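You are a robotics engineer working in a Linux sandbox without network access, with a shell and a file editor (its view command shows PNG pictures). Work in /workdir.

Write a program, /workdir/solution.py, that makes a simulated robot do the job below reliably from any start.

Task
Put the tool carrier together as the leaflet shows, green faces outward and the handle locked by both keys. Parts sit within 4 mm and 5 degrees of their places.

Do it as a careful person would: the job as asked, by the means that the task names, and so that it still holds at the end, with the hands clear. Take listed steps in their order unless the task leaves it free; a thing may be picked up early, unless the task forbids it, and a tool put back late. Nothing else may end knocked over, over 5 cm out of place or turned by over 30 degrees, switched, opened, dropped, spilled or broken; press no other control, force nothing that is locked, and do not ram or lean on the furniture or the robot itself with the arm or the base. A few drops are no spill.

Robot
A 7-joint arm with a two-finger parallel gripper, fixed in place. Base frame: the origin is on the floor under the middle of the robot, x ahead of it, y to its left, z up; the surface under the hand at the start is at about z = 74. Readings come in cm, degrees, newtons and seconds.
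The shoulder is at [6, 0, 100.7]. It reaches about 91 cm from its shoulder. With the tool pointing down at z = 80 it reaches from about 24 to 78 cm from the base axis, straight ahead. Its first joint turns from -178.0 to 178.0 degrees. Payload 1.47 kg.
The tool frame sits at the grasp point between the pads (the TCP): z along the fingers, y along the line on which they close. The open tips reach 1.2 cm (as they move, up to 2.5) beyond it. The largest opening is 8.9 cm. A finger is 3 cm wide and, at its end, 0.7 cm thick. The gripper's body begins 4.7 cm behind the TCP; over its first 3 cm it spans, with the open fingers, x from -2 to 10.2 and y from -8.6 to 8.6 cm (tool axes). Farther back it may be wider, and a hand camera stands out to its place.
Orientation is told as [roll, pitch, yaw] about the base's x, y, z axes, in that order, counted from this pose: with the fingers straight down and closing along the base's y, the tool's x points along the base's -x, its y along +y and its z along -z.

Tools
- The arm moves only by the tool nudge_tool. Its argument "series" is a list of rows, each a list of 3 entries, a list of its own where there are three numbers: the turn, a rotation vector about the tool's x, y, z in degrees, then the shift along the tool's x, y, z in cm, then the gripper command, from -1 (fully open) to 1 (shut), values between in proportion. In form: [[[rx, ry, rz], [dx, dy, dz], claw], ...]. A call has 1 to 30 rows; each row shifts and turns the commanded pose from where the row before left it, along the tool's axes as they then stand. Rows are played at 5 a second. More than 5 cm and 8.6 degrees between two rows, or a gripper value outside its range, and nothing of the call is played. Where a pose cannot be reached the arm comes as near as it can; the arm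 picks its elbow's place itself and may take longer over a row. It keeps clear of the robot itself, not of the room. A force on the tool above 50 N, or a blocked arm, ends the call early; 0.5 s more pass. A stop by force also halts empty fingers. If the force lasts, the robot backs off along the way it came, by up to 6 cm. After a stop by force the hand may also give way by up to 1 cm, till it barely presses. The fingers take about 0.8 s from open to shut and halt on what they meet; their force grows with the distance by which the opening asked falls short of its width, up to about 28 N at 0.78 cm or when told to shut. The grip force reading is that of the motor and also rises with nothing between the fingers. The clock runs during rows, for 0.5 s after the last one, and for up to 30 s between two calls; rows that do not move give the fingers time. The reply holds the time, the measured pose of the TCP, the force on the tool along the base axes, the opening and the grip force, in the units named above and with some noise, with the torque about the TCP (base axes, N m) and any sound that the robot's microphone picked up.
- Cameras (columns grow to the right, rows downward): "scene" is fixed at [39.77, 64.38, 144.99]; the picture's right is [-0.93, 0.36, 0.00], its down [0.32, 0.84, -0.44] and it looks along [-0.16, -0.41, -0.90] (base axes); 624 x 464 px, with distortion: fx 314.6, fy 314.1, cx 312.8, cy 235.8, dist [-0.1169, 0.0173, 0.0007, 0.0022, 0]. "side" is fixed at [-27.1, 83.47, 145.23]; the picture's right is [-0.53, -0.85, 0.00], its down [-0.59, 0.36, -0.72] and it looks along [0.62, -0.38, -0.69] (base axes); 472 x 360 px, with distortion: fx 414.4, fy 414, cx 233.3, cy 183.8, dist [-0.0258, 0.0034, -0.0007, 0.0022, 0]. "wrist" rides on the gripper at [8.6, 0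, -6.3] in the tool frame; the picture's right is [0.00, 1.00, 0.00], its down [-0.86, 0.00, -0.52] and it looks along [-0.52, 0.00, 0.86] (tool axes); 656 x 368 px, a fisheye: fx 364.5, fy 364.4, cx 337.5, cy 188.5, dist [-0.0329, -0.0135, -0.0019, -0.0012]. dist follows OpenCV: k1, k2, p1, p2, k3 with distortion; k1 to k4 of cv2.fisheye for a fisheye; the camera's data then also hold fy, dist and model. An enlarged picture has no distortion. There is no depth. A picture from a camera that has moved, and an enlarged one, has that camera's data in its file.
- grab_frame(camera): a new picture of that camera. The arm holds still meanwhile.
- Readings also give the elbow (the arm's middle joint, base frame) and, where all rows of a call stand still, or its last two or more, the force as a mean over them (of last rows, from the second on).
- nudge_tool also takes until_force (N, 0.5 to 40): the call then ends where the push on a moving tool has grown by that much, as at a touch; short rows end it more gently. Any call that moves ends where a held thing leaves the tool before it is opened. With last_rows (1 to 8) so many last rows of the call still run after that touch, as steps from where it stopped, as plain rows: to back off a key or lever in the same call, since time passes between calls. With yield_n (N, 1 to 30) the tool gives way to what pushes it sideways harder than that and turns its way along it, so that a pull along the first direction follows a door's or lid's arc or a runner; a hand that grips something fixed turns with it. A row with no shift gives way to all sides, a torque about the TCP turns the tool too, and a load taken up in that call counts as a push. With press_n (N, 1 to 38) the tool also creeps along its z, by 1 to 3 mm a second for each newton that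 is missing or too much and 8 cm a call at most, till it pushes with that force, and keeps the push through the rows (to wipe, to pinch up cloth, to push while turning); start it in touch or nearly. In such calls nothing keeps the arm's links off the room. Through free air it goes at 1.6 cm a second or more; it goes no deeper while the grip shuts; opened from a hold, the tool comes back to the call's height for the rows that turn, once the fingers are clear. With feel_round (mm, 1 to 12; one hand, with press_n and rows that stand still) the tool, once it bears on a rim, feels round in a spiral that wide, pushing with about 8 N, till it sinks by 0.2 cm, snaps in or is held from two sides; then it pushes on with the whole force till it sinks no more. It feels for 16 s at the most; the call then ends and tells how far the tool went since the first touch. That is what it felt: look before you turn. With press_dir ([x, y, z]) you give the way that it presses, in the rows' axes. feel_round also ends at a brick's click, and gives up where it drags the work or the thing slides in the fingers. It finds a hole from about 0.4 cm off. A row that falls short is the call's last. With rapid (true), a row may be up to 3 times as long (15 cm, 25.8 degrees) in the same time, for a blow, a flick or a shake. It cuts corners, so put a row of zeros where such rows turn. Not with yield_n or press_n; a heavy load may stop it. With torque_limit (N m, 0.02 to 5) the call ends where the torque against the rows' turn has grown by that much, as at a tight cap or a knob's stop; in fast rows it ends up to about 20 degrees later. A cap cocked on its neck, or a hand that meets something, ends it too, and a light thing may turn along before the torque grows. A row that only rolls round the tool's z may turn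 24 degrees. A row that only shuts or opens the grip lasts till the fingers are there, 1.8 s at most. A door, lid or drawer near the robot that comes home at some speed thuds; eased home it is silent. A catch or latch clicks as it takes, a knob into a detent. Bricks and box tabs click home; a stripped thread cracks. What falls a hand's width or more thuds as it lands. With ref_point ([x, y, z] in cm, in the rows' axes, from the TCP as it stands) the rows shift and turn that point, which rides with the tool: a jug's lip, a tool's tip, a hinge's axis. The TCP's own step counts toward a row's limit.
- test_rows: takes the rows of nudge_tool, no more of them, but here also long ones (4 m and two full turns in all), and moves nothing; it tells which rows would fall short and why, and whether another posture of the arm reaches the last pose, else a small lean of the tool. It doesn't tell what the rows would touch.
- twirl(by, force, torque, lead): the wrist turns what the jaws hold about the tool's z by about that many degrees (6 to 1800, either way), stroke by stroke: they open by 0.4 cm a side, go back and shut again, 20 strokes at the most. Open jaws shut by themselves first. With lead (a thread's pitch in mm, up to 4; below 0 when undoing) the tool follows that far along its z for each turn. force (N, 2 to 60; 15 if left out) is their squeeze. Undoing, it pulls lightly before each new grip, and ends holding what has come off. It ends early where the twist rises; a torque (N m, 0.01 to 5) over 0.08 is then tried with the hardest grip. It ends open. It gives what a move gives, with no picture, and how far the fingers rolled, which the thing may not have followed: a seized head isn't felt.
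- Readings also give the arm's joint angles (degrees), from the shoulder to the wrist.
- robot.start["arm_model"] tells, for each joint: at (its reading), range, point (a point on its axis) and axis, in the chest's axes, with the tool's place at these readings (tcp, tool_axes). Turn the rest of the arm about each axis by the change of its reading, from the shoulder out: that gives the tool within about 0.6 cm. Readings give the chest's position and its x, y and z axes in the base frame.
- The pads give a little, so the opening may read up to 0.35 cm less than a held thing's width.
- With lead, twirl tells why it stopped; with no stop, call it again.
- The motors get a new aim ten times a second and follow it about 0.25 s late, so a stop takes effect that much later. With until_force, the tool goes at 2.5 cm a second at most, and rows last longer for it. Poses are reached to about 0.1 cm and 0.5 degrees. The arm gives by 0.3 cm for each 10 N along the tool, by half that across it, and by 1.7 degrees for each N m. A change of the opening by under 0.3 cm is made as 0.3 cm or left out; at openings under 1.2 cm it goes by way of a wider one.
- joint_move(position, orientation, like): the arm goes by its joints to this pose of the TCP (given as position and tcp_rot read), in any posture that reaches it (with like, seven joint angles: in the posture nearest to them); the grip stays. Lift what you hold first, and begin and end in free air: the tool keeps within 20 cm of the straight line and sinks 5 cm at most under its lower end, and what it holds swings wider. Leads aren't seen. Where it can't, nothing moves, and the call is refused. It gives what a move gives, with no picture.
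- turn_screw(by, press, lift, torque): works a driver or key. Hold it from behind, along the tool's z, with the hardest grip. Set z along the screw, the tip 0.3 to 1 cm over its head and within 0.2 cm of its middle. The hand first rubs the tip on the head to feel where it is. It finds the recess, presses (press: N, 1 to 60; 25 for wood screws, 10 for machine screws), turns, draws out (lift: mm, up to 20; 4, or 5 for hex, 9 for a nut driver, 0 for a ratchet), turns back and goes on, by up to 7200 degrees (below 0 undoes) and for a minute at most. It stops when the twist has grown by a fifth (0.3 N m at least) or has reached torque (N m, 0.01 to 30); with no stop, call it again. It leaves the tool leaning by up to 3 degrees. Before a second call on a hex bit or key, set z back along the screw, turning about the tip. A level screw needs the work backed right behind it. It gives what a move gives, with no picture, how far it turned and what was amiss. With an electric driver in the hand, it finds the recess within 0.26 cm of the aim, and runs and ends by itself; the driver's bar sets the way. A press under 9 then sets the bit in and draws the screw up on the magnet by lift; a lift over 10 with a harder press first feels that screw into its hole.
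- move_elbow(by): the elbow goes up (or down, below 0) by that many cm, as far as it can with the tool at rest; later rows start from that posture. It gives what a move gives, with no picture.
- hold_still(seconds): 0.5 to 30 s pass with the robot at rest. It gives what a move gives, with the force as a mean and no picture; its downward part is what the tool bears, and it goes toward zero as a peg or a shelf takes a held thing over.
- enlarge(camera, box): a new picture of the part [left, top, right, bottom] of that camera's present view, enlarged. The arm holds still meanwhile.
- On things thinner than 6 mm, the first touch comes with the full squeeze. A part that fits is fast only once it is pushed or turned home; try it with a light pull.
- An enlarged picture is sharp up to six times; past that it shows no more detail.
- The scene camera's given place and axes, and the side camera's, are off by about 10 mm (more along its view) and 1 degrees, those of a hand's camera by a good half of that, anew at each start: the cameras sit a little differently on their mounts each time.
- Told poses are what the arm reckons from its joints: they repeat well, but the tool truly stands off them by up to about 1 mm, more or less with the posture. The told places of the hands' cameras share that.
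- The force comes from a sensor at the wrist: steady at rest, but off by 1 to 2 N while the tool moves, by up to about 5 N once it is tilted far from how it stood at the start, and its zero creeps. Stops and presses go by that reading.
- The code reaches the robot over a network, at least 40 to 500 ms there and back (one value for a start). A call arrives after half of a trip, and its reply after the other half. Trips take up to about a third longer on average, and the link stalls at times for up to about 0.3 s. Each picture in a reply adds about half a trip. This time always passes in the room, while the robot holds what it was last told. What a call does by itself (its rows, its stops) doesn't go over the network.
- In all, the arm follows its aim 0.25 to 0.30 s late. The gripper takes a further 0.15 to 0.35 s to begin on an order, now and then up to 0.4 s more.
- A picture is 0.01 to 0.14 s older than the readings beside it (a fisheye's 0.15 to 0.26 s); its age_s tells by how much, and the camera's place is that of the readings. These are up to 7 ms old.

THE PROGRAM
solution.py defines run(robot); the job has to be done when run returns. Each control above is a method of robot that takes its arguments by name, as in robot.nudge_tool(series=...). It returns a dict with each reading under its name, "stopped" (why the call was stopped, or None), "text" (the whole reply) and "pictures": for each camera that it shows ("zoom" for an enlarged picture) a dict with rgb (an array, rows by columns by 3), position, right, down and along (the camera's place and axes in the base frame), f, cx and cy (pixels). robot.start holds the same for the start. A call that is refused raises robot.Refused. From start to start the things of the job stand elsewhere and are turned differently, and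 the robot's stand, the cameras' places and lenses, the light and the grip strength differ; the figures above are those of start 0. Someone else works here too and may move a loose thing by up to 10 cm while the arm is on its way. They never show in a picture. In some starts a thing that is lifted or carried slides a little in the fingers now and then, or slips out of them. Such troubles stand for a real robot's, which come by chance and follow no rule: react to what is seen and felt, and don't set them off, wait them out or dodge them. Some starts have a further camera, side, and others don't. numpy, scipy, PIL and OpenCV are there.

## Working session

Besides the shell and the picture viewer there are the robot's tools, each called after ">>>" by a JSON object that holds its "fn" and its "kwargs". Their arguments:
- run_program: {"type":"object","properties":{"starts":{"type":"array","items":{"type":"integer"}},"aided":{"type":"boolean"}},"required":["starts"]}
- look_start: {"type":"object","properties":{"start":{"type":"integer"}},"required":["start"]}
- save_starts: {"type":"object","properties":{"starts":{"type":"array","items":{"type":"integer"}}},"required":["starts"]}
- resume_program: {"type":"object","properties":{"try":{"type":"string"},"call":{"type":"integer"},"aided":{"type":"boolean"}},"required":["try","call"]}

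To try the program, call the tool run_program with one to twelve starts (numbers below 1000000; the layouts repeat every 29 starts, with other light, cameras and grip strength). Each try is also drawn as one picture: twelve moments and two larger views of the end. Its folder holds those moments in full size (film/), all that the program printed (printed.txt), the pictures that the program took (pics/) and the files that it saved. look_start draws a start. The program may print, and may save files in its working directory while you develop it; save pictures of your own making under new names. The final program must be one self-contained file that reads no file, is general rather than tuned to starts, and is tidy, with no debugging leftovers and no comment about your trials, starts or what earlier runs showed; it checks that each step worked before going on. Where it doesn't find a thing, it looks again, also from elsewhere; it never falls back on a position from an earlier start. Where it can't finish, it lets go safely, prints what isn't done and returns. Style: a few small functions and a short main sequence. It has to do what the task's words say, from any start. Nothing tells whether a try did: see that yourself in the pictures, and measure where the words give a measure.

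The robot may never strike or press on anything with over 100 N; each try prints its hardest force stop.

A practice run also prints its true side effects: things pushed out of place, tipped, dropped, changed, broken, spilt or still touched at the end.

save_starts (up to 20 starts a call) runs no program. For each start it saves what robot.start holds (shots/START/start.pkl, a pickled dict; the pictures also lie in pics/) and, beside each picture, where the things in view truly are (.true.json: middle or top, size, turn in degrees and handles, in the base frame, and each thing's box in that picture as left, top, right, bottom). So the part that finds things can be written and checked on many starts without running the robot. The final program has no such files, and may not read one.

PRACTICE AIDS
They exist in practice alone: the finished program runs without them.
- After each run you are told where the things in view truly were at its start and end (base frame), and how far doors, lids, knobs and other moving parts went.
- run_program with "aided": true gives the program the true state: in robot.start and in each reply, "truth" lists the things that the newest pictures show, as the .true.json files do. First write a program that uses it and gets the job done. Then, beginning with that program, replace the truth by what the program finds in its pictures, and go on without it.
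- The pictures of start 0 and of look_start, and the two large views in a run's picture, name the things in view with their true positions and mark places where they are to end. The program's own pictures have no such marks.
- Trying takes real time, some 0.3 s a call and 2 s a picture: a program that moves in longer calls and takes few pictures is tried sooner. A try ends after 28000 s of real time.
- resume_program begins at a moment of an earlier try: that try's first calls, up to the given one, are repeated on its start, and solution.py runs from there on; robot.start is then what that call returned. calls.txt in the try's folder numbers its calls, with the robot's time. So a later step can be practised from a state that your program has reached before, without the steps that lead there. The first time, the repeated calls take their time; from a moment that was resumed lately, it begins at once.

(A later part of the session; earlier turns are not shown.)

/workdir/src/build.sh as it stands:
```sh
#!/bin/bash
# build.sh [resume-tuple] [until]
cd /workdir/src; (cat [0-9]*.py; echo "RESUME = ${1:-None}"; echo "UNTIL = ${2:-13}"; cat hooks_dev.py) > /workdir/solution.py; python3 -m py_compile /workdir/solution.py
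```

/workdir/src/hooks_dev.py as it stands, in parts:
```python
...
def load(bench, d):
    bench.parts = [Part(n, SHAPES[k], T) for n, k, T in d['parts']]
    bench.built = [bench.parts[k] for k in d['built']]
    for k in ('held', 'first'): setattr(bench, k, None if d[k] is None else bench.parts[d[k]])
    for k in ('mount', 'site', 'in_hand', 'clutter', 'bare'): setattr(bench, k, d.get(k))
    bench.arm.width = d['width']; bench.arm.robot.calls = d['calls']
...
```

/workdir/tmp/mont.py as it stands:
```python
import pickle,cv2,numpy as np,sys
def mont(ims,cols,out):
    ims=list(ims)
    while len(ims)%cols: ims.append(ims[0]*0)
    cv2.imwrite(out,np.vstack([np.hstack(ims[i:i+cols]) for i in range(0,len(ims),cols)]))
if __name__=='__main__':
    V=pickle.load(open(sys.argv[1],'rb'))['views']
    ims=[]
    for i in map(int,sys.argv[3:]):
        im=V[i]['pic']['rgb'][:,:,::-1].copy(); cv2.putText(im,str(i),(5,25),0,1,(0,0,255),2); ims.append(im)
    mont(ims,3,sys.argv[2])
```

```bash
cd /workdir/src; cat 50_plan.py 60_work.py hooks_dev.py
```

```text
# ---------------------------------------------------------------- planning

ROOM = 0.3
SAME, REVERSED = turn(), turn(z=180)

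# The leaflet's steps: the part, and its place in the carrier's frame.
STEPS = ([("end", shift(9.3 * s) @ turn(z=90 * s)) for s in (-1, 1)]
         + [("slat", shift(0, y, 1.2)) for y in (0, -3.05, 3.05)]
         + [("side", shift(0, -5.235)), ("side", shift(0, 5.235) @ REVERSED)]
         + [("divider", shift(x, 0, 2.6) @ turn(z=90)) for x in (-3.4, 3.4)]
         + [("bit holder", shift(0, 0, 5.2)), ("handle bar", shift(0, 0, 11.7))]
         + [("key", shift(x, 0, 10.65) @ turn(z=90)) for x in (-10.47, 10.47)])

# Per shape: its thickness, the height of the finger tips on it, and the offsets and pitches to choose from.
GRIPS = {END: (1.4, 11.0, [0], [0, 10, 20, 30, 40, -10, -20]),
         SLAT: (3.0, 0.25, [-3.3, -3.0, -2.6], [-5, -3, 0]),
         SIDE: (1.2, 3.6, [0, 1, -1, 5.5, -5.5], [10, 0, 20, 30, -10]),
         DIVIDER: (0.8, 1.65, [-2.0, -2.4, 2.0, 2.4], [25, 30, 35, -25, -30]),
         HOLDER: (2.4, 0.25, [0, -0.5, -1], [10, 5, 15, 20]),
         BAR: (1.8, 0.25, [-11.7], [20, 10, 30, 40, 0]),
         KEY: (0.8, 4.5, [0], [0, 8, -8])}
SLIDE = 23.6


def grips(shape, tips=None):
    """Rows of a cost and a tool pose in the part's frame."""
    width, low, offsets, pitches = GRIPS[shape]
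    for offset, pitch, flip in product(offsets, pitches, (SAME, REVERSED)):
        height = (tips or low) + 1.55 * abs(np.sin(np.radians(pitch)))
        yield (0.02 * abs(offset - offsets[0]) + 0.004 * abs(pitch - pitches[0]),
               shift(z=height) @ flip @ DOWN @ shift(offset) @ turn(y=pitch) @ shift(z=-tip_depth(width)))


def clearance(solid, pose, points):
    near = points[abs(points - apply(pose, solid.middle)).max(1) < solid.size.max() / 2 + 6]
    return solid.distances(apply(inv(pose), near)).min(initial=5.0)


def hand_room(tool, width, points):
    """How far the hand and the wrist stay from the points."""
    wrist = norm(points - wrist_joint(tool), axis=1).min(initial=11.0) - 6
    return min(wrist, clearance(gripper(round(width, 1)), tool, points))


def strain(tool, width, points, wanted):
    """0 for a tool pose with all the room it wants; 10 or more for one that will not do."""
    spare = spare_reach(tool)
    if spare < 0.4 or abs(polar(tool)[3]) > 166:
        return 20.0
    room = hand_room(tool, width, points)
    return 10.0 * (room < 0.08) + max(0, 1 - room / wanted) + 0.3 * max(0, 1 - spare / 4)


def leaned(tool, angle):
    return tool @ shift(z=1) @ turn(x=angle) @ shift(z=-1)


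def best_grip(part, place, points, tips=None):
    """The cost, grip, opening, lean and turn of the place that suit both ends of a move best."""
    width, options = GRIPS[part.shape][0], []
    for cost, grip in grips(part.shape, tips):
        leans = (0, 4, -4, 8, -8) if spare_reach(part.pose @ grip) < 1 else (0,)
        taking = min((strain(leaned(part.pose @ grip, lean), width + extra, points, 2.0) + 0.1 * (2 - extra)
                      + 0.05 * abs(lean), width + extra, lean) for extra in (2.0, 0.9) for lean in leans)
        for flip in (SAME,) if part.shape in LOPSIDED or taking[0] > 10 else (SAME, REVERSED):
            putting = strain(place @ flip @ grip, width + 0.5, points, 0.7)
            if part.shape is BAR:
                start = place @ flip @ shift(SLIDE * np.sign(grip[0, 3])) @ grip
                putting += strain(start, width, points, 4.0)
            options.append((cost + taking[0] + putting, grip, *taking[1:], flip))
    return min(options, key=lambda option: option[0])


def within_reach(tool):
    """The pose, drawn towards the shoulder as far as the arm needs it."""
    inward = shift(*0.5 * unit((SHOULDER - tool[:3, 3]) * [1, 1, 0]))
    while spare_reach(tool) < 0.4 and polar(tool)[1] > 45:
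        tool = inward @ tool
    return tool


def route(start, goal, width, points, held=None):
    """Legs that go up, round and down, as low as is safe."""
    options = []
    for rise in range(0, 30, 3):
        height = max(start[2, 3], goal[2, 3]) + rise
        a, b = (within_reach(shift(z=height - T[2, 3]) @ T) for T in (start, goal))
        legs = [line(start, a), sweep(a, b), line(b, goal)]
        room = min(hand_room(tool, width, points) for tool in legs[1])
        if held:
            room = min([room] + [clearance(held.shape, tool @ inv(start) @ held.pose, points) for tool in legs[1]])
        options.append((min(room, 1.5) - 0.01 * rise, legs))
        if room > 1.5:
            break
    return max(options, key=lambda option: option[0])[1]


def distance_map(points):
    """How far each cell of the table lies from the nearest point."""
    cells = np.rint((points[:, :2] - GRID[0, 0]) / CELL).astype(int)
    free = np.ones(GRID.shape[:2], bool)
    free[tuple(cells[((cells >= 0) & (cells < free.shape)).all(1)].T)] = False
    return ndimage.distance_transform_edt(free) * CELL


def table_spots(length, width):
    """Poses all over the table in front of the arm, and the cells that a rectangle covers at each."""
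    poses = np.array([around(bearing, radius, TABLE) @ turn(z=yaw) for radius in np.arange(32, 64, 1.5)
                      for bearing in np.arange(-50, 95, 85 / radius) for yaw in range(0, 180, 10)])
    area = np.array(list(product(np.linspace(-0.5, 0.5, 13) * length, np.linspace(-0.5, 0.5, 8) * width, [0], [1])))
    cells = np.rint(((poses[:, :2] @ area.T).transpose(0, 2, 1) - GRID[0, 0]) / CELL).astype(np.int16)
    return poses, (cells[..., 0], cells[..., 1])


def clouds(parts, *more):
    return np.vstack([part.cloud() for part in parts] + list(more))


def end_order(site, parts, clutter):
    """The cost of the best way to stand the ends up at the site, which end goes first, and the site turned to suit."""
    options = []
    for ends, flip in product(permutations([p for p in parts if p.shape is END]), (SAME, REVERSED)):
        rest = [p for p in parts if p.shape is not END]
        first, second = (end.at(site @ flip @ place) for end, (_, place) in zip(ends, STEPS))
        cost = 10 * (clearance(END, first.pose, ends[1].cloud()) < 1)
        cost += best_grip(ends[0], first.pose, clouds(rest + [ends[1]], clutter))[0]
        cost += best_grip(ends[1], second.pose, clouds(rest + [first], clutter))[0]
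        options.append((cost, ends[0], site @ flip))
    return min(options, key=lambda option: option[0])


def later_cost(site, parts, clutter):
    """How awkward the remaining parts are to fetch once the ends stand at the site."""
    ends = [Part("end", END, site @ place) for _, place in STEPS[:2]]
    cost = 0
    for part in parts:
        places = [place for name, place in STEPS if name == part.name]
        if places and part.shape is not END:
            others = [p for p in parts if p is not part and p.shape is not END and ORDER[p.name] >= ORDER[part.name]]
            cost += min(best_grip(part, site @ place, clouds(ends + others, clutter))[0] for place in places[:1])
    return cost


ORDER = {name: k for k, (name, _) in enumerate(STEPS + [("stand", None)])}


def in_the_way(site, parts):
    """The small parts that lie where the carrier is to stand."""
    return [p for p in parts if p.shape in (SLAT, HOLDER)
            and (abs(apply(inv(site), p.cloud())[:, :2]) < [12.2, 7.6]).all(1).any()]


def choose_site(parts, clutter, bare):
    """Where to build: on bare table, with room round it and for the bar, and few parts to clear away."""
    poses, cells = table_spots(22.8, 13.6)
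    fixed = distance_map(clouds([p for p in parts if p.shape not in (END, SLAT, HOLDER)]))[cells].min(1)
    edge = bare[cells].min(1)
    cost = 100.0 * (np.minimum(fixed, edge) < 1.2) + 2 * ramp(fixed, 6, 1) + 1.5 * ramp(edge, 5, 1)
    for part in parts:
        if part.shape in (SLAT, HOLDER):
            apart = distance_map(part.cloud())[cells].min(1)
            cost += np.where(apart < 1.2, 2.0, ramp(apart, 4, 1))
    outward = poses[:, :2, 3] - SHOULDER[:2]
    cost += 0.03 * abs(norm(outward, axis=1) - 48) + 4 * ramp(abs((unit(outward) * poses[:, :2, 0]).sum(1)), 0.4, 1)
    options = []
    for k in np.argsort(cost)[:3000]:
        if len(options) > 7 or options and cost[k] + 5 > min(option[0] for option in options):
            break
        if all(gap(poses[k], option[1])[0] + gap(poses[k], option[1])[1] / 5 > 5 for option in options):
            left = [p for p in parts if p not in in_the_way(poses[k], parts)]
            options.append((cost[k] + later_cost(poses[k], left, clutter), poses[k], left))
            note("site", cost[k], options[-1][0], poses[k][:2, 3], heading(poses[k][:, 0]), len(parts) - len(left))
    ranked = [(total, *end_order(site, left, clutter)) for total, site, left in sorted(options, key=lambda o: o[0])[:3]]
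    note("ends", [(round(r[0], 1), round(r[1], 1)) for r in ranked])
    return min(ranked, key=lambda r: r[0] + r[1])[2:]


def choose_parking(part, site, parts, clutter, bare):
    """A free spot for a part that is in the way."""
    poses, cells = table_spots(*part.shape.size[:2])
    others = [p for p in parts if p is not part]
    carrier = apply(site, np.array(list(product(range(-12, 13), range(-7, 8), range(0, 16, 3))), float))
    room = np.minimum(distance_map(clouds(others, carrier)), bare - 1)[cells].min(1)
    cost = 10 * ramp(room, 5, 0) + 0.04 * norm(poses[:, :3, 3] - part.middle(), axis=1)
    points = clouds(others, clutter, carrier)
    return min(poses[np.argsort(cost)[:12]], key=lambda pose: min(
        strain(pose @ grip, GRIPS[part.shape][0] + 2, points, 2.0) for _, grip in grips(part.shape)))


# ---------------------------------------------------------------- handling

TOUR = ([(bearing, 69, 0, 31) for bearing in range(100, -60, -22)] + [(b, 46, -90, 14) for b in (-35, 0, 35, 70)]
        + [(b, 50, 90, 14) for b in (75, 45, 15, -15)])
IN_HAND = np.array([0.5, 0.05, 0.5, 0.15, 3.0, 0.15])
IN_SLOT = np.array([0.1, 0.1, 0.03, 1.0, 0.3, 0.5])
AS_ONE = np.array([0.3, 0.3, 0.05, 0.05, 0.05, 0.6])


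class Bench:
    """The arm, and what is known of the things on the table."""

    def __init__(self, robot):
        self.arm = Arm(robot)
        self.mount = np.eye(4)
        self.parts, self.built = [], []
        self.clutter, self.bare, self.site = np.zeros((0, 3)), None, None
        self.held, self.in_hand = None, None

    def points(self, without=None):
        return clouds([p for p in self.parts if p not in (self.held, without)], self.clutter)

    def moved(self, stopped):
        """Lets the held part follow the hand; a stop is a trouble."""
        if self.held:
            self.held.pose = self.arm.pose @ self.in_hand
        if stopped:
            raise Trouble(stopped)

    def travel(self, goal, width=None):
        legs = route(self.arm.pose, goal, self.arm.opening, self.points(), self.held)
        poses = [pose for leg in legs for pose in leg + [leg[-1]] * 2]
        self.moved(self.arm.play(poses, width, rest=0))

    def view(self, width=380):
        self.last = View(self.arm.picture(width), self.arm.opening, self.mount)
        return self.last

    def view_of(self, spot, roll, pitch, height):
        self.travel(within_reach(aimed(spot, roll, pitch, height)))
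        return self.view(460)


def look_round(bench):
    """Tours the table with the wrist camera and finds the kit."""
    bench.moved(bench.arm.go(shift(z=113 - bench.arm.pose[2, 3]) @ bench.arm.pose))
    views = [bench.view_of(around(bearing, radius, TABLE)[:3, 3], roll, pitch, 47) for bearing, radius, roll, pitch in TOUR]
    bench.mount, parts, bench.clutter, bench.bare = survey(tuple(views))
    bench.parts = unpacked(parts)
    note("mount", untwist(bench.mount), len(bench.parts))


def sight(bench, part):
    """Measures a part from where the hand is; tells whether it is there."""
    views, before = [bench.view()], part.pose
    if part.shape in (DIVIDER, KEY) and part not in bench.built:
        stand = [p for p in bench.parts if p.shape in (STAND, DIVIDER, KEY) and p not in bench.built]
        settle([(stand, part.pose, AS_ONE), ([part], part.pose, IN_SLOT)], views, bench.parts)
    else:
        settle([([part], part.pose, ON_TABLE)], views, bench.parts)
    score = likeness(part, views, bench.parts)
    note("  sight", part.name, score, untwist(inv(before) @ part.pose))
    snapshot(bench, "sight")
    return score > 0.5


def pick(bench, part, place, tips=None):
    """Takes a part so that it can go to this place; gives the turn of the place that suits the grip."""
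    arm, thickness = bench.arm, GRIPS[part.shape][0]
    cost, grip, width, lean, flip = best_grip(part, place, bench.points(part), tips)
    note("pick", part.name, cost, grip[:3, 3], np.degrees(np.arcsin(grip[2, 0])), width, lean, polar(part.pose @ grip))
    depth = part.shape.corners[:, 2].max() - (tips or GRIPS[part.shape][1])
    bench.travel(within_reach(shift(z=depth + 5) @ leaned(part.pose @ grip, lean)), width)
    if not sight(bench, part):
        raise Trouble(f"the {part.name} is not where it was")
    tool = leaned(part.pose @ grip, lean)
    bench.moved(arm.servo(shift(z=depth + 0.5) @ tool))
    bench.moved(arm.go(tool, 0.5, until_force=6))
    bench.moved(arm.servo(tool))
    arm.jaws(0)
    note("  grip", arm.opening, arm.force, untwist(inv(tool) @ arm.pose))
    if abs(arm.opening - thickness + 0.1) > 0.35:
        arm.jaws(width)
        raise Trouble(f"the {part.name} is not in the fingers")
    bench.held, bench.in_hand = part, inv(grip)
    bench.moved(arm.go(within_reach(shift(z=2.5) @ arm.pose), 0.7))
    return flip


def measure(bench):
    """Measures how the held part sits in the fingers, and where the carrier stands as seen from here."""
    part, views = bench.held, [bench.view()]
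    fingers = bench.arm.pose @ shift(z=1.5)
    before, carrier = bench.in_hand, [p for p in bench.built if p is not part]
    first = likeness(part, views, bench.parts)
    if first < 0.6:
        snap([part], fingers, [1.0, 0, 1.0, 0, 8, 0], views, bench.parts)
    ref = carrier[0].pose if carrier else np.eye(4)
    settle([([part], fingers, IN_HAND)] + [(carrier, bench.site, AS_ONE)] * bool(carrier), views, bench.parts)
    bench.in_hand = inv(bench.arm.pose) @ part.pose
    note("  measure", first, likeness(part, views, bench.parts), untwist(shift(z=-1.5) @ bench.in_hand @ inv(before) @ shift(z=1.5)),
         "carrier", untwist(inv(bench.site) @ carrier[0].pose @ inv(ref) @ bench.site) if carrier else "")
    snapshot(bench, "measure")


def bring(bench, pose, step=3.5, **guard):
    """Moves the held part to a pose."""
    bench.moved(bench.arm.servo(pose @ inv(bench.in_hand), step, **guard))


def lower(bench, pose, step=0.3, force=5):
    """Moves the held part until it gets there or meets something; gives how far it fell short."""
    stopped = bench.arm.go(pose @ inv(bench.in_hand), step, until_force=force)
    bench.moved(None)
    note("  lower", untwist(inv(pose) @ bench.held.pose), bench.arm.force, stopped or "")
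    return gap(pose, bench.held.pose)[0]


def let_go(bench, rise):
    arm, part = bench.arm, bench.held
    arm.jaws(GRIPS[part.shape][0] + 0.6)
    bench.held = None
    bench.moved(arm.go(shift(z=2) @ arm.pose, 0.7, rest=0))
    bench.moved(arm.go(within_reach(shift(z=rise) @ arm.pose), 1.5))


def set_down(bench, place):
    """Stands the held part on the table."""
    bench.travel(shift(z=2.5) @ place @ inv(bench.in_hand))
    measure(bench)
    bring(bench, shift(z=0.4) @ place)
    if lower(bench, shift(z=-0.08) @ place, 0.15) > 0.35:
        raise Trouble(f"the {bench.held.name} did not come down on the table")
    bench.held.pose = place
    let_go(bench, 3)


def inspect(bench):
    """Measures each part of the carrier from two sides."""
    spot = bench.site[:3, 3] + [0, 0, 5]
    views = [bench.view_of(spot, roll, pitch, 31) for roll, pitch in ((-35, 15), (35, 40))]
    before = [p.pose for p in bench.built]
    settle([([p], p.pose, ON_TABLE if p.shape is END else IN_SLOT * 2) for p in bench.built], views, bench.parts)
    frame = carrier_frame(bench)
    for p, b, (_, place) in zip(bench.built, before, STEPS):
        off = untwist(inv(place) @ inv(frame) @ p.pose)
        if abs(off[5]) > 90:
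            off = untwist(inv(place) @ inv(frame) @ p.pose @ REVERSED)
        note("  inspect", p.name, likeness(p, views, bench.parts), "moved", untwist(inv(b) @ p.pose), "off", off)
    snapshot(bench, "inspect")


# ---------------------------------------------------------------- the steps

def spanning(a, b, height):
    """The level frame midway between two points whose x axis runs from the first to the second."""
    return shift(*(a + b)[:2] / 2, height) @ turn(z=heading(b - a))


def carrier_frame(bench):
    if len(bench.built) < 2:
        return bench.built[0].pose @ inv(STEPS[0][1]) if bench.built else bench.site
    first, second = bench.built[:2]
    return spanning(first.point(), second.point(), first.pose[2, 3])


def seat(bench, step):
    """Where a step's part belongs, going by the parts that are to hold it."""
    (name, place), built = STEPS[step], bench.built
    x, y, z = place[:3, 3]
    height = carrier_frame(bench)[2, 3] + z if built else TABLE
    if name == "side":
        return spanning(built[0].point(-y, 0, 3.2), built[1].point(y, 0, 3.2), height) @ (SAME if y < 0 else REVERSED)
    if name == "divider":
        return spanning(built[5].point(x, 0, 6.4), built[6].point(-x, 0, 6.4), height)
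    if name == "bit holder":
        return spanning(built[7].point(z=3.5), built[8].point(z=3.5), height)
    if name == "handle bar":
        return spanning(built[0].point(z=12.8), built[1].point(z=12.8), height)
    if name == "key":
        bar = built[10]
        sign = np.sign(bar.pose[:3, 0] @ carrier_frame(bench)[:3, 0])
        return shift(*bar.point(sign * x, 0, 2.2)[:2], height) @ turn(z=heading(bar.pose[:, 0]) + 90)
    return carrier_frame(bench) @ place


def loose(bench, name):
    parts = [p for p in bench.parts if p.name == name and p not in bench.built]
    if not parts:
        raise Trouble(f"no {name} was found")
    return parts


def easiest(bench, step, tips=None):
    return min(loose(bench, STEPS[step][0]), key=lambda p: best_grip(p, seat(bench, step), bench.points(p), tips)[0])


def clear_site(bench):
    bench.first, bench.site = choose_site(bench.parts, bench.clutter, bench.bare)
    for part in in_the_way(bench.site, bench.parts):
        place = choose_parking(part, bench.site, bench.parts, bench.clutter, bench.bare)
        set_down(bench, place @ pick(bench, part, place))


def stand_end(bench, step):
    part = bench.first if step == 0 else loose(bench, "end")[0]
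    place = seat(bench, step) @ shift(y=-ROOM * step)
    pick(bench, part, place)
    set_down(bench, place)
    bench.built.append(part)


def true_end(bench):
    """Shifts the second end until it stands square with the first and at the right distance."""
    first, second = bench.built[:2]
    for _ in range(3):
        place = first.pose @ inv(STEPS[0][1]) @ STEPS[1][1]
        off = untwist(inv(place) @ second.pose)
        note("true_end", off)
        if abs(off[0]) < 0.12 and abs(off[1]) + 0.09 * abs(off[5]) < 0.12:
            return
        arm = bench.arm
        _, grip, width, _, _ = best_grip(second, place, bench.points(second))
        bench.travel(shift(z=5) @ second.pose @ grip, width)
        bench.moved(arm.servo(shift(z=1) @ second.pose @ grip, 1.5))
        bench.moved(arm.servo(second.pose @ grip, 0.5))
        arm.jaws(0)
        bench.held, bench.in_hand = second, inv(grip)
        bring(bench, shift(z=0.04) @ place, 0.1)
        second.pose = place
        let_go(bench, 3)
        inspect(bench)
    raise Trouble("the ends do not stand square")


# Per part: the heights above its seat at which it is measured on the way down, the last just clear of what guides it.
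STAGES = {"slat": (15.5, 2.2), "side": (9.5, 6.8), "divider": (6.0, 4.15), "bit holder": (3.0, 1.0), "key": (6.5, 3.6)}


def drop_in(bench, step):
    """Lowers a slat, side, divider, bit holder or key into its seat."""
    name = STEPS[step][0]
    beside = name == "slat" and step > 2
    tips, above = (0.75, 0.8) if beside else (None, 0.0)
    part = easiest(bench, step, tips)
    flip = pick(bench, part, shift(z=above) @ seat(bench, step), tips)
    high, low = STAGES[name]
    bench.travel(shift(z=high) @ seat(bench, step) @ flip @ inv(bench.in_hand))
    measure(bench)
    bring(bench, shift(z=high) @ seat(bench, step) @ flip)
    bring(bench, shift(z=low + 0.3) @ seat(bench, step) @ flip, 0.8)
    measure(bench)
    place = seat(bench, step) @ flip
    bring(bench, shift(z=low) @ place, 0.2)
    short = lower(bench, shift(z=above or -0.06) @ place, 0.15)
    if short > 0.3:
        measure(bench)
        raise Trouble(f"the {name} did not go in")
    part.pose = place
    let_go(bench, 12 if name != "key" else 2)
    bench.built.append(part)


def thread_bar(bench, step):
    part = easiest(bench, step)
    flip = pick(bench, part, seat(bench, step))
    back = np.sign(inv(bench.in_hand)[0, 3])

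    def drawn(distance):
        return seat(bench, step) @ flip @ shift(back * distance)

    bench.travel(drawn(SLIDE + 1) @ inv(bench.in_hand))
    measure(bench)
    bring(bench, drawn(23.1))
    for distance in (21.0, 4.6):
        if lower(bench, drawn(distance), 0.2 if distance > 20 else 0.5, 4) > 0.5:
            raise Trouble("the handle bar did not go in")
    measure(bench)
    bring(bench, drawn(4.5))
    if lower(bench, drawn(0), 0.2, 4) > 0.3:
        raise Trouble("the handle bar did not go through")
    part.pose = drawn(0)
    let_go(bench, 4)
    bench.built.append(part)


def do_step(bench, step):
    name = STEPS[step][0]
    if name == "end":
        stand_end(bench, step)
    elif name == "handle bar":
        thread_bar(bench, step)
    else:
        if step == 5:
            true_end(bench)
        drop_in(bench, step)
    inspect(bench)


import pickle, time, traceback, os
SHAPES = dict(END=END, SLAT=SLAT, SIDE=SIDE, DIVIDER=DIVIDER, HOLDER=HOLDER, BAR=BAR, KEY=KEY, STAND=STAND)
class Counted:
    def __init__(s, robot): s.r, s.calls, s.pics, s.start, s.log = robot, 0, 0, robot.start, []
    def __getattr__(s, k):
        def f(**a):
            rep = getattr(s.r, k)(**a); s.calls += 1
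            s.log.append((k, a, {x: y for x, y in rep.items() if x != 'pictures'}))
            if rep.get('stopped'): note('   STOP', s.calls, rep['text'][:300])
            elif 'sound' in rep['text'] or 'hear' in rep['text']: note('   SOUND', s.calls, rep['text'][-200:])
            return rep
        return f
def dump(bench):
    ix = lambda p: None if p is None else bench.parts.index(p)
    return dict(mount=bench.mount, parts=[(p.name, [k for k, v in SHAPES.items() if v is p.shape][0], p.pose) for p in bench.parts],
                built=[ix(p) for p in bench.built], site=bench.site, held=ix(bench.held), in_hand=bench.in_hand,
                first=ix(getattr(bench, 'first', None)), width=bench.arm.width, calls=bench.arm.robot.calls)
def load(bench, d):
    bench.parts = [Part(n, SHAPES[k], T) for n, k, T in d['parts']]
    bench.built = [bench.parts[k] for k in d['built']]
    for k in ('held', 'first'): setattr(bench, k, None if d[k] is None else bench.parts[d[k]])
    for k in ('mount', 'site', 'in_hand', 'clutter', 'bare'): setattr(bench, k, d.get(k))
    bench.arm.width = d['width']; bench.arm.robot.calls = d['calls']
N = [0]
def snapshot(bench, what):
    v = bench.last; N[0] += 1
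    LOG[-1] += ' #%d' % N[0]
    pickle.dump(dict(dump(bench), jpg=cv2.imencode('.png', v.rgb)[1], f=v.focus, c=v.centre, told=v.told, opening=v.opening), open('snap%03d.pkl' % N[0], 'wb'))
def save(bench, k):
    pickle.dump(dict(dump(bench), clutter=bench.clutter, bare=bench.bare), open('state%s.pkl' % k, 'wb'))
    note('== state', k, 'call', bench.arm.robot.calls, 'cpu', round(time.process_time()))
def run(robot):
    bench = Bench(Counted(robot))
    try:
        if RESUME:
            load(bench, pickle.load(open('/workdir/runs/%s/state%d.pkl' % RESUME, 'rb')))
        else:
            look_round(bench); clear_site(bench); save(bench, 0)
        for step in range(len(bench.built), UNTIL):
            do_step(bench, step); save(bench, step + 1)
    except Exception:
        note(traceback.format_exc()[-700:]); print(LOG[-1][-150:])
    open('log.txt', 'w').write('\n'.join(LOG) + '\n')
    pickle.dump(bench.arm.robot.log, open('calls.pkl', 'wb'))
```

```bash
cd /workdir; ls; ls start0/pics; cat dev/snap.py; cat dev/common.py; cat runs/011_start0/log.txt | head -150
```

```text
__pycache__
dev
pics
runs
shots
solution.py
src
start0
tmp
000_scene.json
000_scene.png
000_side.json
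000_side.png
000_wrist.json
000_wrist.png
from common import *
def load_snap(run,k):
    d=pickle.load(open(f'/workdir/runs/{run}/snap{k:03d}.pkl','rb'))
    T=d['told']
    pic=dict(rgb=cv2.imdecode(d['jpg'],1),f=d['f'],cx=d['c'][0],cy=d['c'][1],right=T[:3,0],down=T[:3,1],along=T[:3,2],position=T[:3,3])
    v=View(pic,d['opening'],d['mount']); parts=[Part(n,SHAPES[k],T) for n,k,T in d['parts']]
    return d,v,parts
if __name__=='__main__':
    ims=[]
    for k in map(int,sys.argv[2:]):
        d,v,parts=load_snap(sys.argv[1],k); im=draw(v,parts); cv2.putText(im,str(k),(5,25),0,1,(0,0,255),2); ims.append(im)
    mont(ims,min(3,len(ims)),'../tmp/m.png')
import sys,pickle,json,time,glob
sys.path.insert(0,'/workdir'); sys.path.insert(0,'/workdir/tmp')
import numpy as np, cv2
import solution as S
from solution import *
from mont import mont
from lay import things
NAMES={'carrier end':'end','floor slat':'slat','carrier side':'side','bit holder':'bit holder','handle bar':'handle bar','slotted stand':'stand','carrier divider':'divider','handle key':'key'}
def true_pose(t):
    n=NAMES[t['name']]; T=shift(*t['centre'][:2],t['foot_top_z'][0])@turn(z=t['yaw'])
    if n=='end': T=T@shift(-0.7)@turn(z=-90)
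    if n in('divider','key'): T=T@turn(z=90)
    return n,T
def draw(view,parts,z=1):
    im=cv2.resize(view.rgb[:,:,::-1],None,fx=z,fy=z,interpolation=cv2.INTER_CUBIC).copy()
    for p in parts:
        for t in traces(p,[view],parts,0.1):
            for q in t.pixels: cv2.circle(im,tuple(np.round(((q+.5)*z-.5)*4).astype(int)),3,(255,0,0),-1,cv2.LINE_AA,2)
    m=cv2.resize(view.clear,None,fx=z,fy=z); im[cv2.morphologyEx(m,cv2.MORPH_GRADIENT,np.ones((2,2)))>0.2]=(0,255,255)
    return im
detect side [(0.94), (0.07), (0.87)]
detect end [(0.89), (0.92)]
detect stand [(0.86)]
detect slat [(0.88), (0.85), (0.76)]
detect handle bar [(0.85)]
detect bit holder [(0.77)]
mount [-0.02  0.57  0.29 -0.33 -0.43 -0.08] 14
site 1.15 8.00 [58.19 27.51] 137.80 0
site 1.83 8.54 [61.35 27.93] 126.77 0
site 2.40 8.79 [53.23 24.05] 126.98 1
site 2.89 21.05 [58.35 30.33] 120.08 0
ends [((8.0), (0.0)), ((8.5), (0.0)), ((8.8), (0.0))]
== state 0 call 34 cpu 30
pick end 0.00 [ 0.    0.   13.53] 0.00 3.40 0 [ 65.39  64.37  87.54 -22.09  -0.     0.  ]
  sight end 0.79 [0.05 0.04 0.   0.   0.   0.11] #1
   servo 4 [-0.07 -0.03  0.11 -0.2  -0.   -0.38] 
   servo 4 [ 0.05 -0.06  0.01 -0.2   0.5   0.22] 
  grip 1.41 [-0.3  0.2  0.1] [ 0.05 -0.06  0.   -0.1   0.5   0.22]
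  measure 0.32 0.70 [-0.02 -0.02  0.37  0.04 -1.9  -0.  ] carrier  #2
   servo 4 [-0.05 -0.01 -0.02 -0.06  0.2  -0.  ] 
  lower [ 0.02 -0.08 -0.03 -0.24 -0.5   0.01] [-0.3  0.1 -0.9] 
  inspect end 0.84 moved [-0.12 -0.07 -0.    0.   -0.   -0.28] off [ 0.  0.  0.  0. -0. -0.] #3
== state 1 call 65 cpu 31
pick end 0.00 [ 0.    0.   13.53] 0.00 3.40 0 [ 34.93  63.64  87.53 -83.08   0.    -0.01]
  sight end 0.69 [-0.   -0.02  0.    0.    0.    0.03] #4
   servo 4 [ 0.01  0.02  0.05 -0.01 -0.2   0.09] 
   servo 4 [-0.02 -0.03  0.06 -0.01 -0.2   0.09] 
  grip 1.41 [-0.6 -0.5 -0.3] [-0.02 -0.02  0.04 -0.01 -0.2   0.09]
  measure 0.52 0.71 [ 0.25  0.03  0.12 -0.06 -0.79  0.01] carrier [ 0.  0.  0.  0.  0. -0.] #5
   servo 4 [ 0.02  0.03 -0.03  0.23  0.2   0.03] 
  lower [-0.1  -0.    0.05  0.17  0.2  -0.03] [0.2 0.6 1.7] 
  inspect end 0.82 moved [-0.01 -0.    0.    0.01 -0.   -0.  ] off [ 0.   -0.13  0.    0.01 -0.01  0.11]
  inspect end 0.90 moved [-0.02  0.05  0.   -0.01  0.   -0.15] off [ 0.   -0.13 -0.   -0.01  0.01 -0.04] #6
== state 2 call 95 cpu 31
pick slat 0.31 [-2.6   0.    2.74] 0.00 5.00 0 [ 19.12  49.83  76.75 121.3    0.     0.  ]
  sight slat 0.62 [-0.05  0.06  0.   -0.    0.   -0.  ] #7
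   servo 4 [-0.02 -0.   -0.03  0.1  -0.2   0.02] 
   servo 4 [ 0.01  0.    0.02  0.1  -0.2   0.02] 
  grip 3.00 [-0.4 -0.5 -0.6] [ 0.   -0.01  0.03  0.1  -0.1  -0.08]
  measure 0.23 0.41 [-0.   -0.05  0.03  0.    0.35 -0.04] carrier [ 0.02  0.01  0.01  0.   -0.    0.02] #8
   servo 4 [ 0.07 -0.01  0.    0.2   0.05 -0.21] 
   servo 4 [-0.01 -0.05 -0.04 -0.2   0.15 -0.21] 
  measure 0.44 0.43 [-0.   -0.02 -0.01  0.    0.08 -0.03] carrier [-0. -0. -0.  0.  0. -0.] #9
   servo 4 [ 0.   -0.01 -0.07  0.2  -0.07  0.27] 
  lower [-0.03  0.06  0.02  0.   -0.23  0.23] [-0.4 -0.6  3.1] 
  inspect end 0.83 moved [ 0.01  0.02  0.    0.   -0.    0.05] off [-0.   -0.13  0.    0.02 -0.01  0.16]
  inspect end 0.91 moved [-0.01 -0.02 -0.   -0.01  0.   -0.04] off [ 0.   -0.13 -0.   -0.02  0.01 -0.08]
  inspect slat 0.76 moved [ 0.11  0.07  0.   -0.41 -0.    0.09] off [-0.12 -0.06  0.    0.41  0.    0.09] #10
== state 3 call 137 cpu 33
pick slat 0.66 [-3.08  0.    3.36] -5.00 5.00 0 [52.62 65.79 77.37  1.8  -0.16  5.  ]
  sight slat 0.61 [-0.06 -0.03 -0.    0.   -0.    0.09] #11
   servo 4 [ 0.02  0.07  0.    0.11 -0.2   0.11] 
   servo 4 [ 0.    0.01  0.03  0.11 -0.2   0.11] 
  grip 3.00 [ 0.2 -0.4  0.4] [-0.    0.03  0.02 -0.02 -0.2  -0.19]
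  measure 0.39 0.52 [-0.06 -0.05  0.01  0.    0.44 -0.04] carrier [ 0.    0.01 -0.   -0.   -0.    0.07] #12
   servo 4 [ 0.06 -0.02  0.01  0.01  0.14  0.06] 
   servo 4 [ 0.01  0.07 -0.04  0.01  0.04  0.06] 
  measure 0.50 0.32 [ 0.84 -0.03 -0.36  0.   -2.94 -0.04] carrier [ 0.    0.    0.    0.   -0.   -0.05] #13
   servo 4 [-0.01  0.06 -0.02  0.11  0.11 -0.03] 
  lower [ 0.04  0.17  0.11  0.11 -0.21  0.03] [-0.7 -1.1  2.6] 
  inspect end 0.84 moved [ 0.01 -0.03 -0.    0.   -0.   -0.01] off [ 0.   -0.33  0.    0.02 -0.01  0.27]
  inspect end 0.67 moved [-0.05 -0.37 -0.    0.    0.01  1.86] off [ 0.   -0.33 -0.   -0.02  0.02  1.9 ]
  inspect slat 0.74 moved [-0.01 -0.07  0.01  0.02  0.1   0.44] off [-0.29  0.04  0.01  0.39 -0.1   0.65]
  inspect slat 0.68 moved [-0.05  0.18 -0.02 -0.83  0.04  0.1 ] off [-0.12 -0.15 -0.02  0.83 -0.04  0.21] #14
== state 4 call 178 cpu 34
pick slat 1.29 [-2.47  0.    3.32] -3.00 3.90 0 [44.84 61.71 77.33  2.79 -0.15  3.  ]
  sight slat 0.62 [-0.04 -0.06 -0.    0.   -0.   -0.04] #15
   servo 4 [-0.03 -0.02 -0.01 -0.3   0.6  -0.01] 
   servo 4 [-0.06 -0.03  0.01 -0.    0.   -0.01] 
  grip 3.00 [ 0.  -0.6 -0.3] [-0.05 -0.02  0.02  0.02  0.    0.48]
  measure 0.44 0.46 [ 0.    0.04 -0.01 -0.   -0.16 -0.01] carrier [-0.06  0.01 -0.    0.   -0.    0.04] #16
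   servo 4 [ 0.05 -0.07 -0.04 -0.52 -0.06 -0.24] 
   servo 4 [ 0.05 -0.02  0.07 -0.31  0.34 -0.13] 
  measure 0.52 0.54 [-0.05  0.   -0.01 -0.    0.04 -0.01] carrier [-0.03  0.04 -0.01  0.   -0.   -0.03] #17
   servo 4 [ 0.01 -0.02 -0.    0.18  0.08 -0.28] 
   STOP 212 time: 458.1
position: [57.71, 23.66, 79.91]
tcp_rot: [-0.1, -2.8, -42.9]
ft_force: [0.3, -0.6, 0.9]
torque: [0.12, 0.08, 0.01]
opening: 3.0
grasp_force: 27.9
joint angles: [44.9, 32.3, -21.9, 104.9, 12.7, 44.5, -119.9]
elbow: [21.41, 12.6, 122.91]
joints allow a turn about the tool's z of: [320.0, -
  lower [-0.   -0.04  0.62  0.09 -0.08 -0.23] [ 0.3 -0.6  0.9] stopped in row 10: the force on the tool changed by as much as was asked; the commanded pose now lies on the row's line, as far along as the tool got
  measure 0.52 0.53 [-0.02  0.01  0.03 -0.    0.15  0.  ] carrier [-0.   -0.02 -0.01  0.   -0.   -0.01] #18
Traceback (most recent call last):
  File "solution.py", line 1269, in run
    do_step(bench, step); save(bench, step + 1)
    ~~~~~~~^^^^^^^^^^^^^
  File "solution.py", line 1224, in do_step
    drop_in(bench, step)
    ~~~~~~~^^^^^^^^^^^^^
  File "solution.py", line 1186, in drop_in
    raise Trouble(f"the {name} did not go in")
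<run_path>.Trouble: the slat did not go in
```

```bash
cd /workdir/src && ./build.sh && cd ../dev && python3 snap.py 011_start0 2 8 9 12 13 14
```

```text
(no output)
```

View /workdir/tmp/m.png

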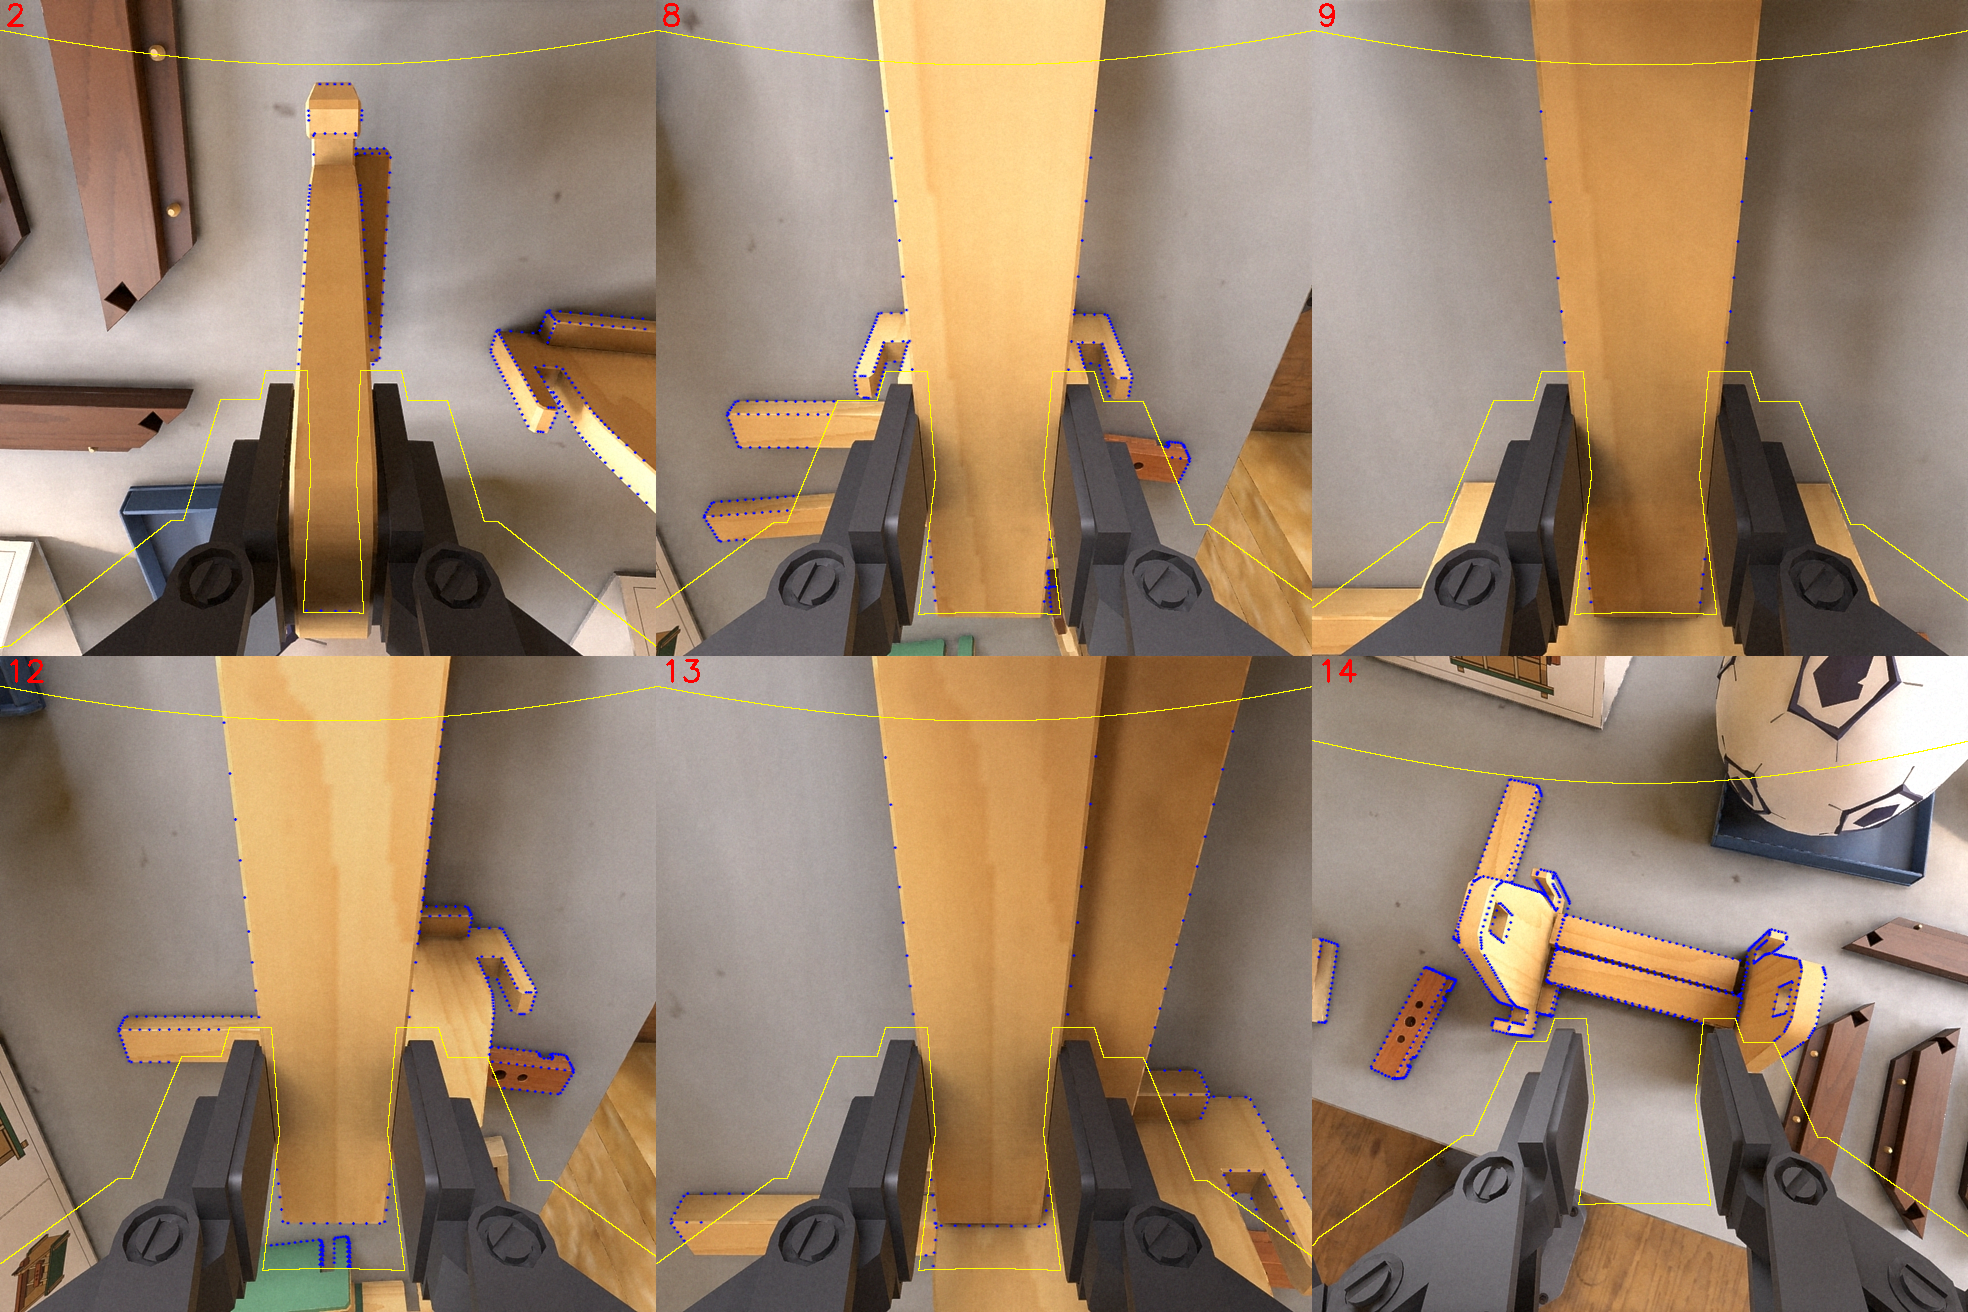

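View /workdir/start0/pics/000_scene.png

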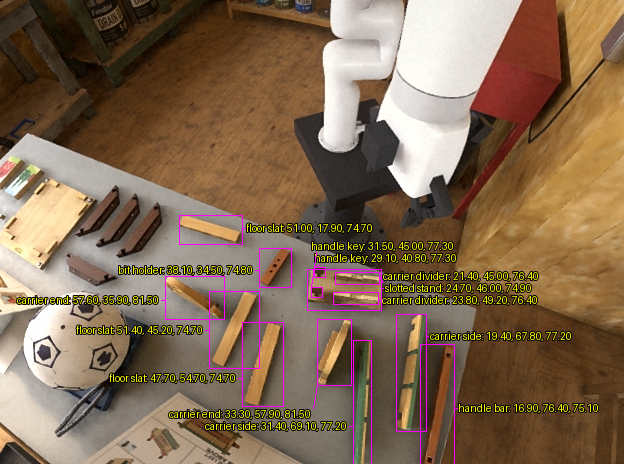

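```bash
cd /workdir/dev; cat cmd.py; python3 - <<'E'
from common import *
c=pickle.load(open('/workdir/runs/011_start0/calls.pkl','rb'))
print(c[0][2].keys())
for i,(k,a,r) in enumerate(c):
    if k=='enlarge' and 34<i<100:
        print(i,r.get('position'),r.get('tcp_rot'))
        for t in r.get('truth',[]):
            if 'end' in t['name']: print('   ',t)
E
```

```text
from common import *
L=pickle.load(open(f'/workdir/runs/{sys.argv[1]}/calls.pkl','rb'))
a0,a1=map(int,sys.argv[2:4])
def P(r): return shift(*r['position'])@turn(*Rotation.from_euler('xyz',r['tcp_rot'],degrees=True).as_rotvec(degrees=True))@DOWN
st=pickle.load(open(f'/workdir/shots/{int(sys.argv[1].split("start")[1])%29}/start.pkl','rb'))
C=P(st); prev=C
np.set_printoptions(precision=2,suppress=True,linewidth=200,floatmode='fixed',sign=' ')
for i,(k,a,r) in enumerate(L):
    if k!='nudge_tool': continue
    C0=C
    for row in a['series']: C=C@shift(*row[1])@turn(*row[0])
    M=P(r)
    if a0<=i<a1: print(i,'%2d'%len(a['series']),'cmd',untwist(inv(C0)@C),'err',untwist(inv(C)@M))
dict_keys(['stopped', 'text', 'time', 'position', 'tcp_rot', 'ft_force', 'torque', 'opening', 'grasp_force', 'joint angles', 'elbow', "joints allow a turn about the tool's z of", 'chest position', 'chest axes', 'truth'])
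35 None None
    {'name': 'carrier end', 'centre': [33.3, 57.9, 81.5], 'size': [2.8, 13.6, 15.0], 'yaw': -47.0, 'tilt': 0, 'foot_top_z': [74.0, 89.0]}
    {'name': 'carrier end', 'centre': [57.6, 35.9, 81.5], 'size': [2.8, 13.6, 15.0], 'yaw': -138.0, 'tilt': 0, 'foot_top_z': [74.0, 89.0]}
51 None None
    {'name': 'carrier end', 'centre': [64.6, 21.8, 84.1], 'size': [2.8, 13.6, 15.0], 'yaw': 138.0, 'tilt': 0, 'foot_top_z': [76.6, 91.6]}
    {'name': 'carrier end', 'centre': [57.6, 35.9, 81.5], 'size': [2.8, 13.6, 15.0], 'yaw': -138.0, 'tilt': 0, 'foot_top_z': [74.0, 89.0]}
62 None None
    {'name': 'carrier end', 'centre': [64.5, 21.5, 81.5], 'size': [2.8, 13.6, 15.0], 'yaw': 138.0, 'tilt': 0, 'foot_top_z': [74.0, 89.0]}
    {'name': 'carrier end', 'centre': [57.6, 35.9, 81.5], 'size': [2.8, 13.6, 15.0], 'yaw': -138.0, 'tilt': 0, 'foot_top_z': [74.0, 89.0]}
64 None None
    {'name': 'carrier end', 'centre': [64.5, 21.5, 81.5], 'size': [2.8, 13.6, 15.0], 'yaw': 138.0, 'tilt': 0, 'foot_top_z': [74.0, 89.0]}
    {'name': 'carrier end', 'centre': [57.6, 35.9, 81.5], 'size': [2.8, 13.6, 15.0], 'yaw': -138.0, 'tilt': 0, 'foot_top_z': [74.0, 89.0]}
66 None None
    {'name': 'carrier end', 'centre': [64.5, 21.5, 81.5], 'size': [2.8, 13.6, 15.0], 'yaw': 138.0, 'tilt': 0, 'foot_top_z': [74.0, 89.0]}
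    {'name': 'carrier end', 'centre': [57.6, 35.9, 81.5], 'size': [2.8, 13.6, 15.0], 'yaw': -138.0, 'tilt': 0, 'foot_top_z': [74.0, 89.0]}
81 None None
    {'name': 'carrier end', 'centre': [64.5, 21.5, 81.5], 'size': [2.8, 13.6, 15.0], 'yaw': 138.0, 'tilt': 0, 'foot_top_z': [74.0, 89.0]}
    {'name': 'carrier end', 'centre': [51.7, 33.4, 84.1], 'size': [2.8, 13.6, 15.0], 'yaw': -43.0, 'tilt': 1, 'foot_top_z': [76.5, 91.6]}
92 None None
    {'name': 'carrier end', 'centre': [64.5, 21.5, 81.5], 'size': [2.8, 13.6, 15.0], 'yaw': 138.0, 'tilt': 0, 'foot_top_z': [74.0, 89.0]}
    {'name': 'carrier end', 'centre': [51.6, 33.3, 81.5], 'size': [2.8, 13.6, 15.0], 'yaw': -43.0, 'tilt': 0, 'foot_top_z': [74.0, 89.0]}
94 None None
    {'name': 'carrier end', 'centre': [64.5, 21.5, 81.5], 'size': [2.8, 13.6, 15.0], 'yaw': 138.0, 'tilt': 0, 'foot_top_z': [74.0, 89.0]}
    {'name': 'carrier end', 'centre': [51.6, 33.3, 81.5], 'size': [2.8, 13.6, 15.0], 'yaw': -43.0, 'tilt': 0, 'foot_top_z': [74.0, 89.0]}
96 None None
    {'name': 'carrier end', 'centre': [64.5, 21.5, 81.5], 'size': [2.8, 13.6, 15.0], 'yaw': 138.0, 'tilt': 0, 'foot_top_z': [74.0, 89.0]}
    {'name': 'carrier end', 'centre': [51.6, 33.3, 81.5], 'size': [2.8, 13.6, 15.0], 'yaw': -43.0, 'tilt': 0, 'foot_top_z': [74.0, 89.0]}
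```

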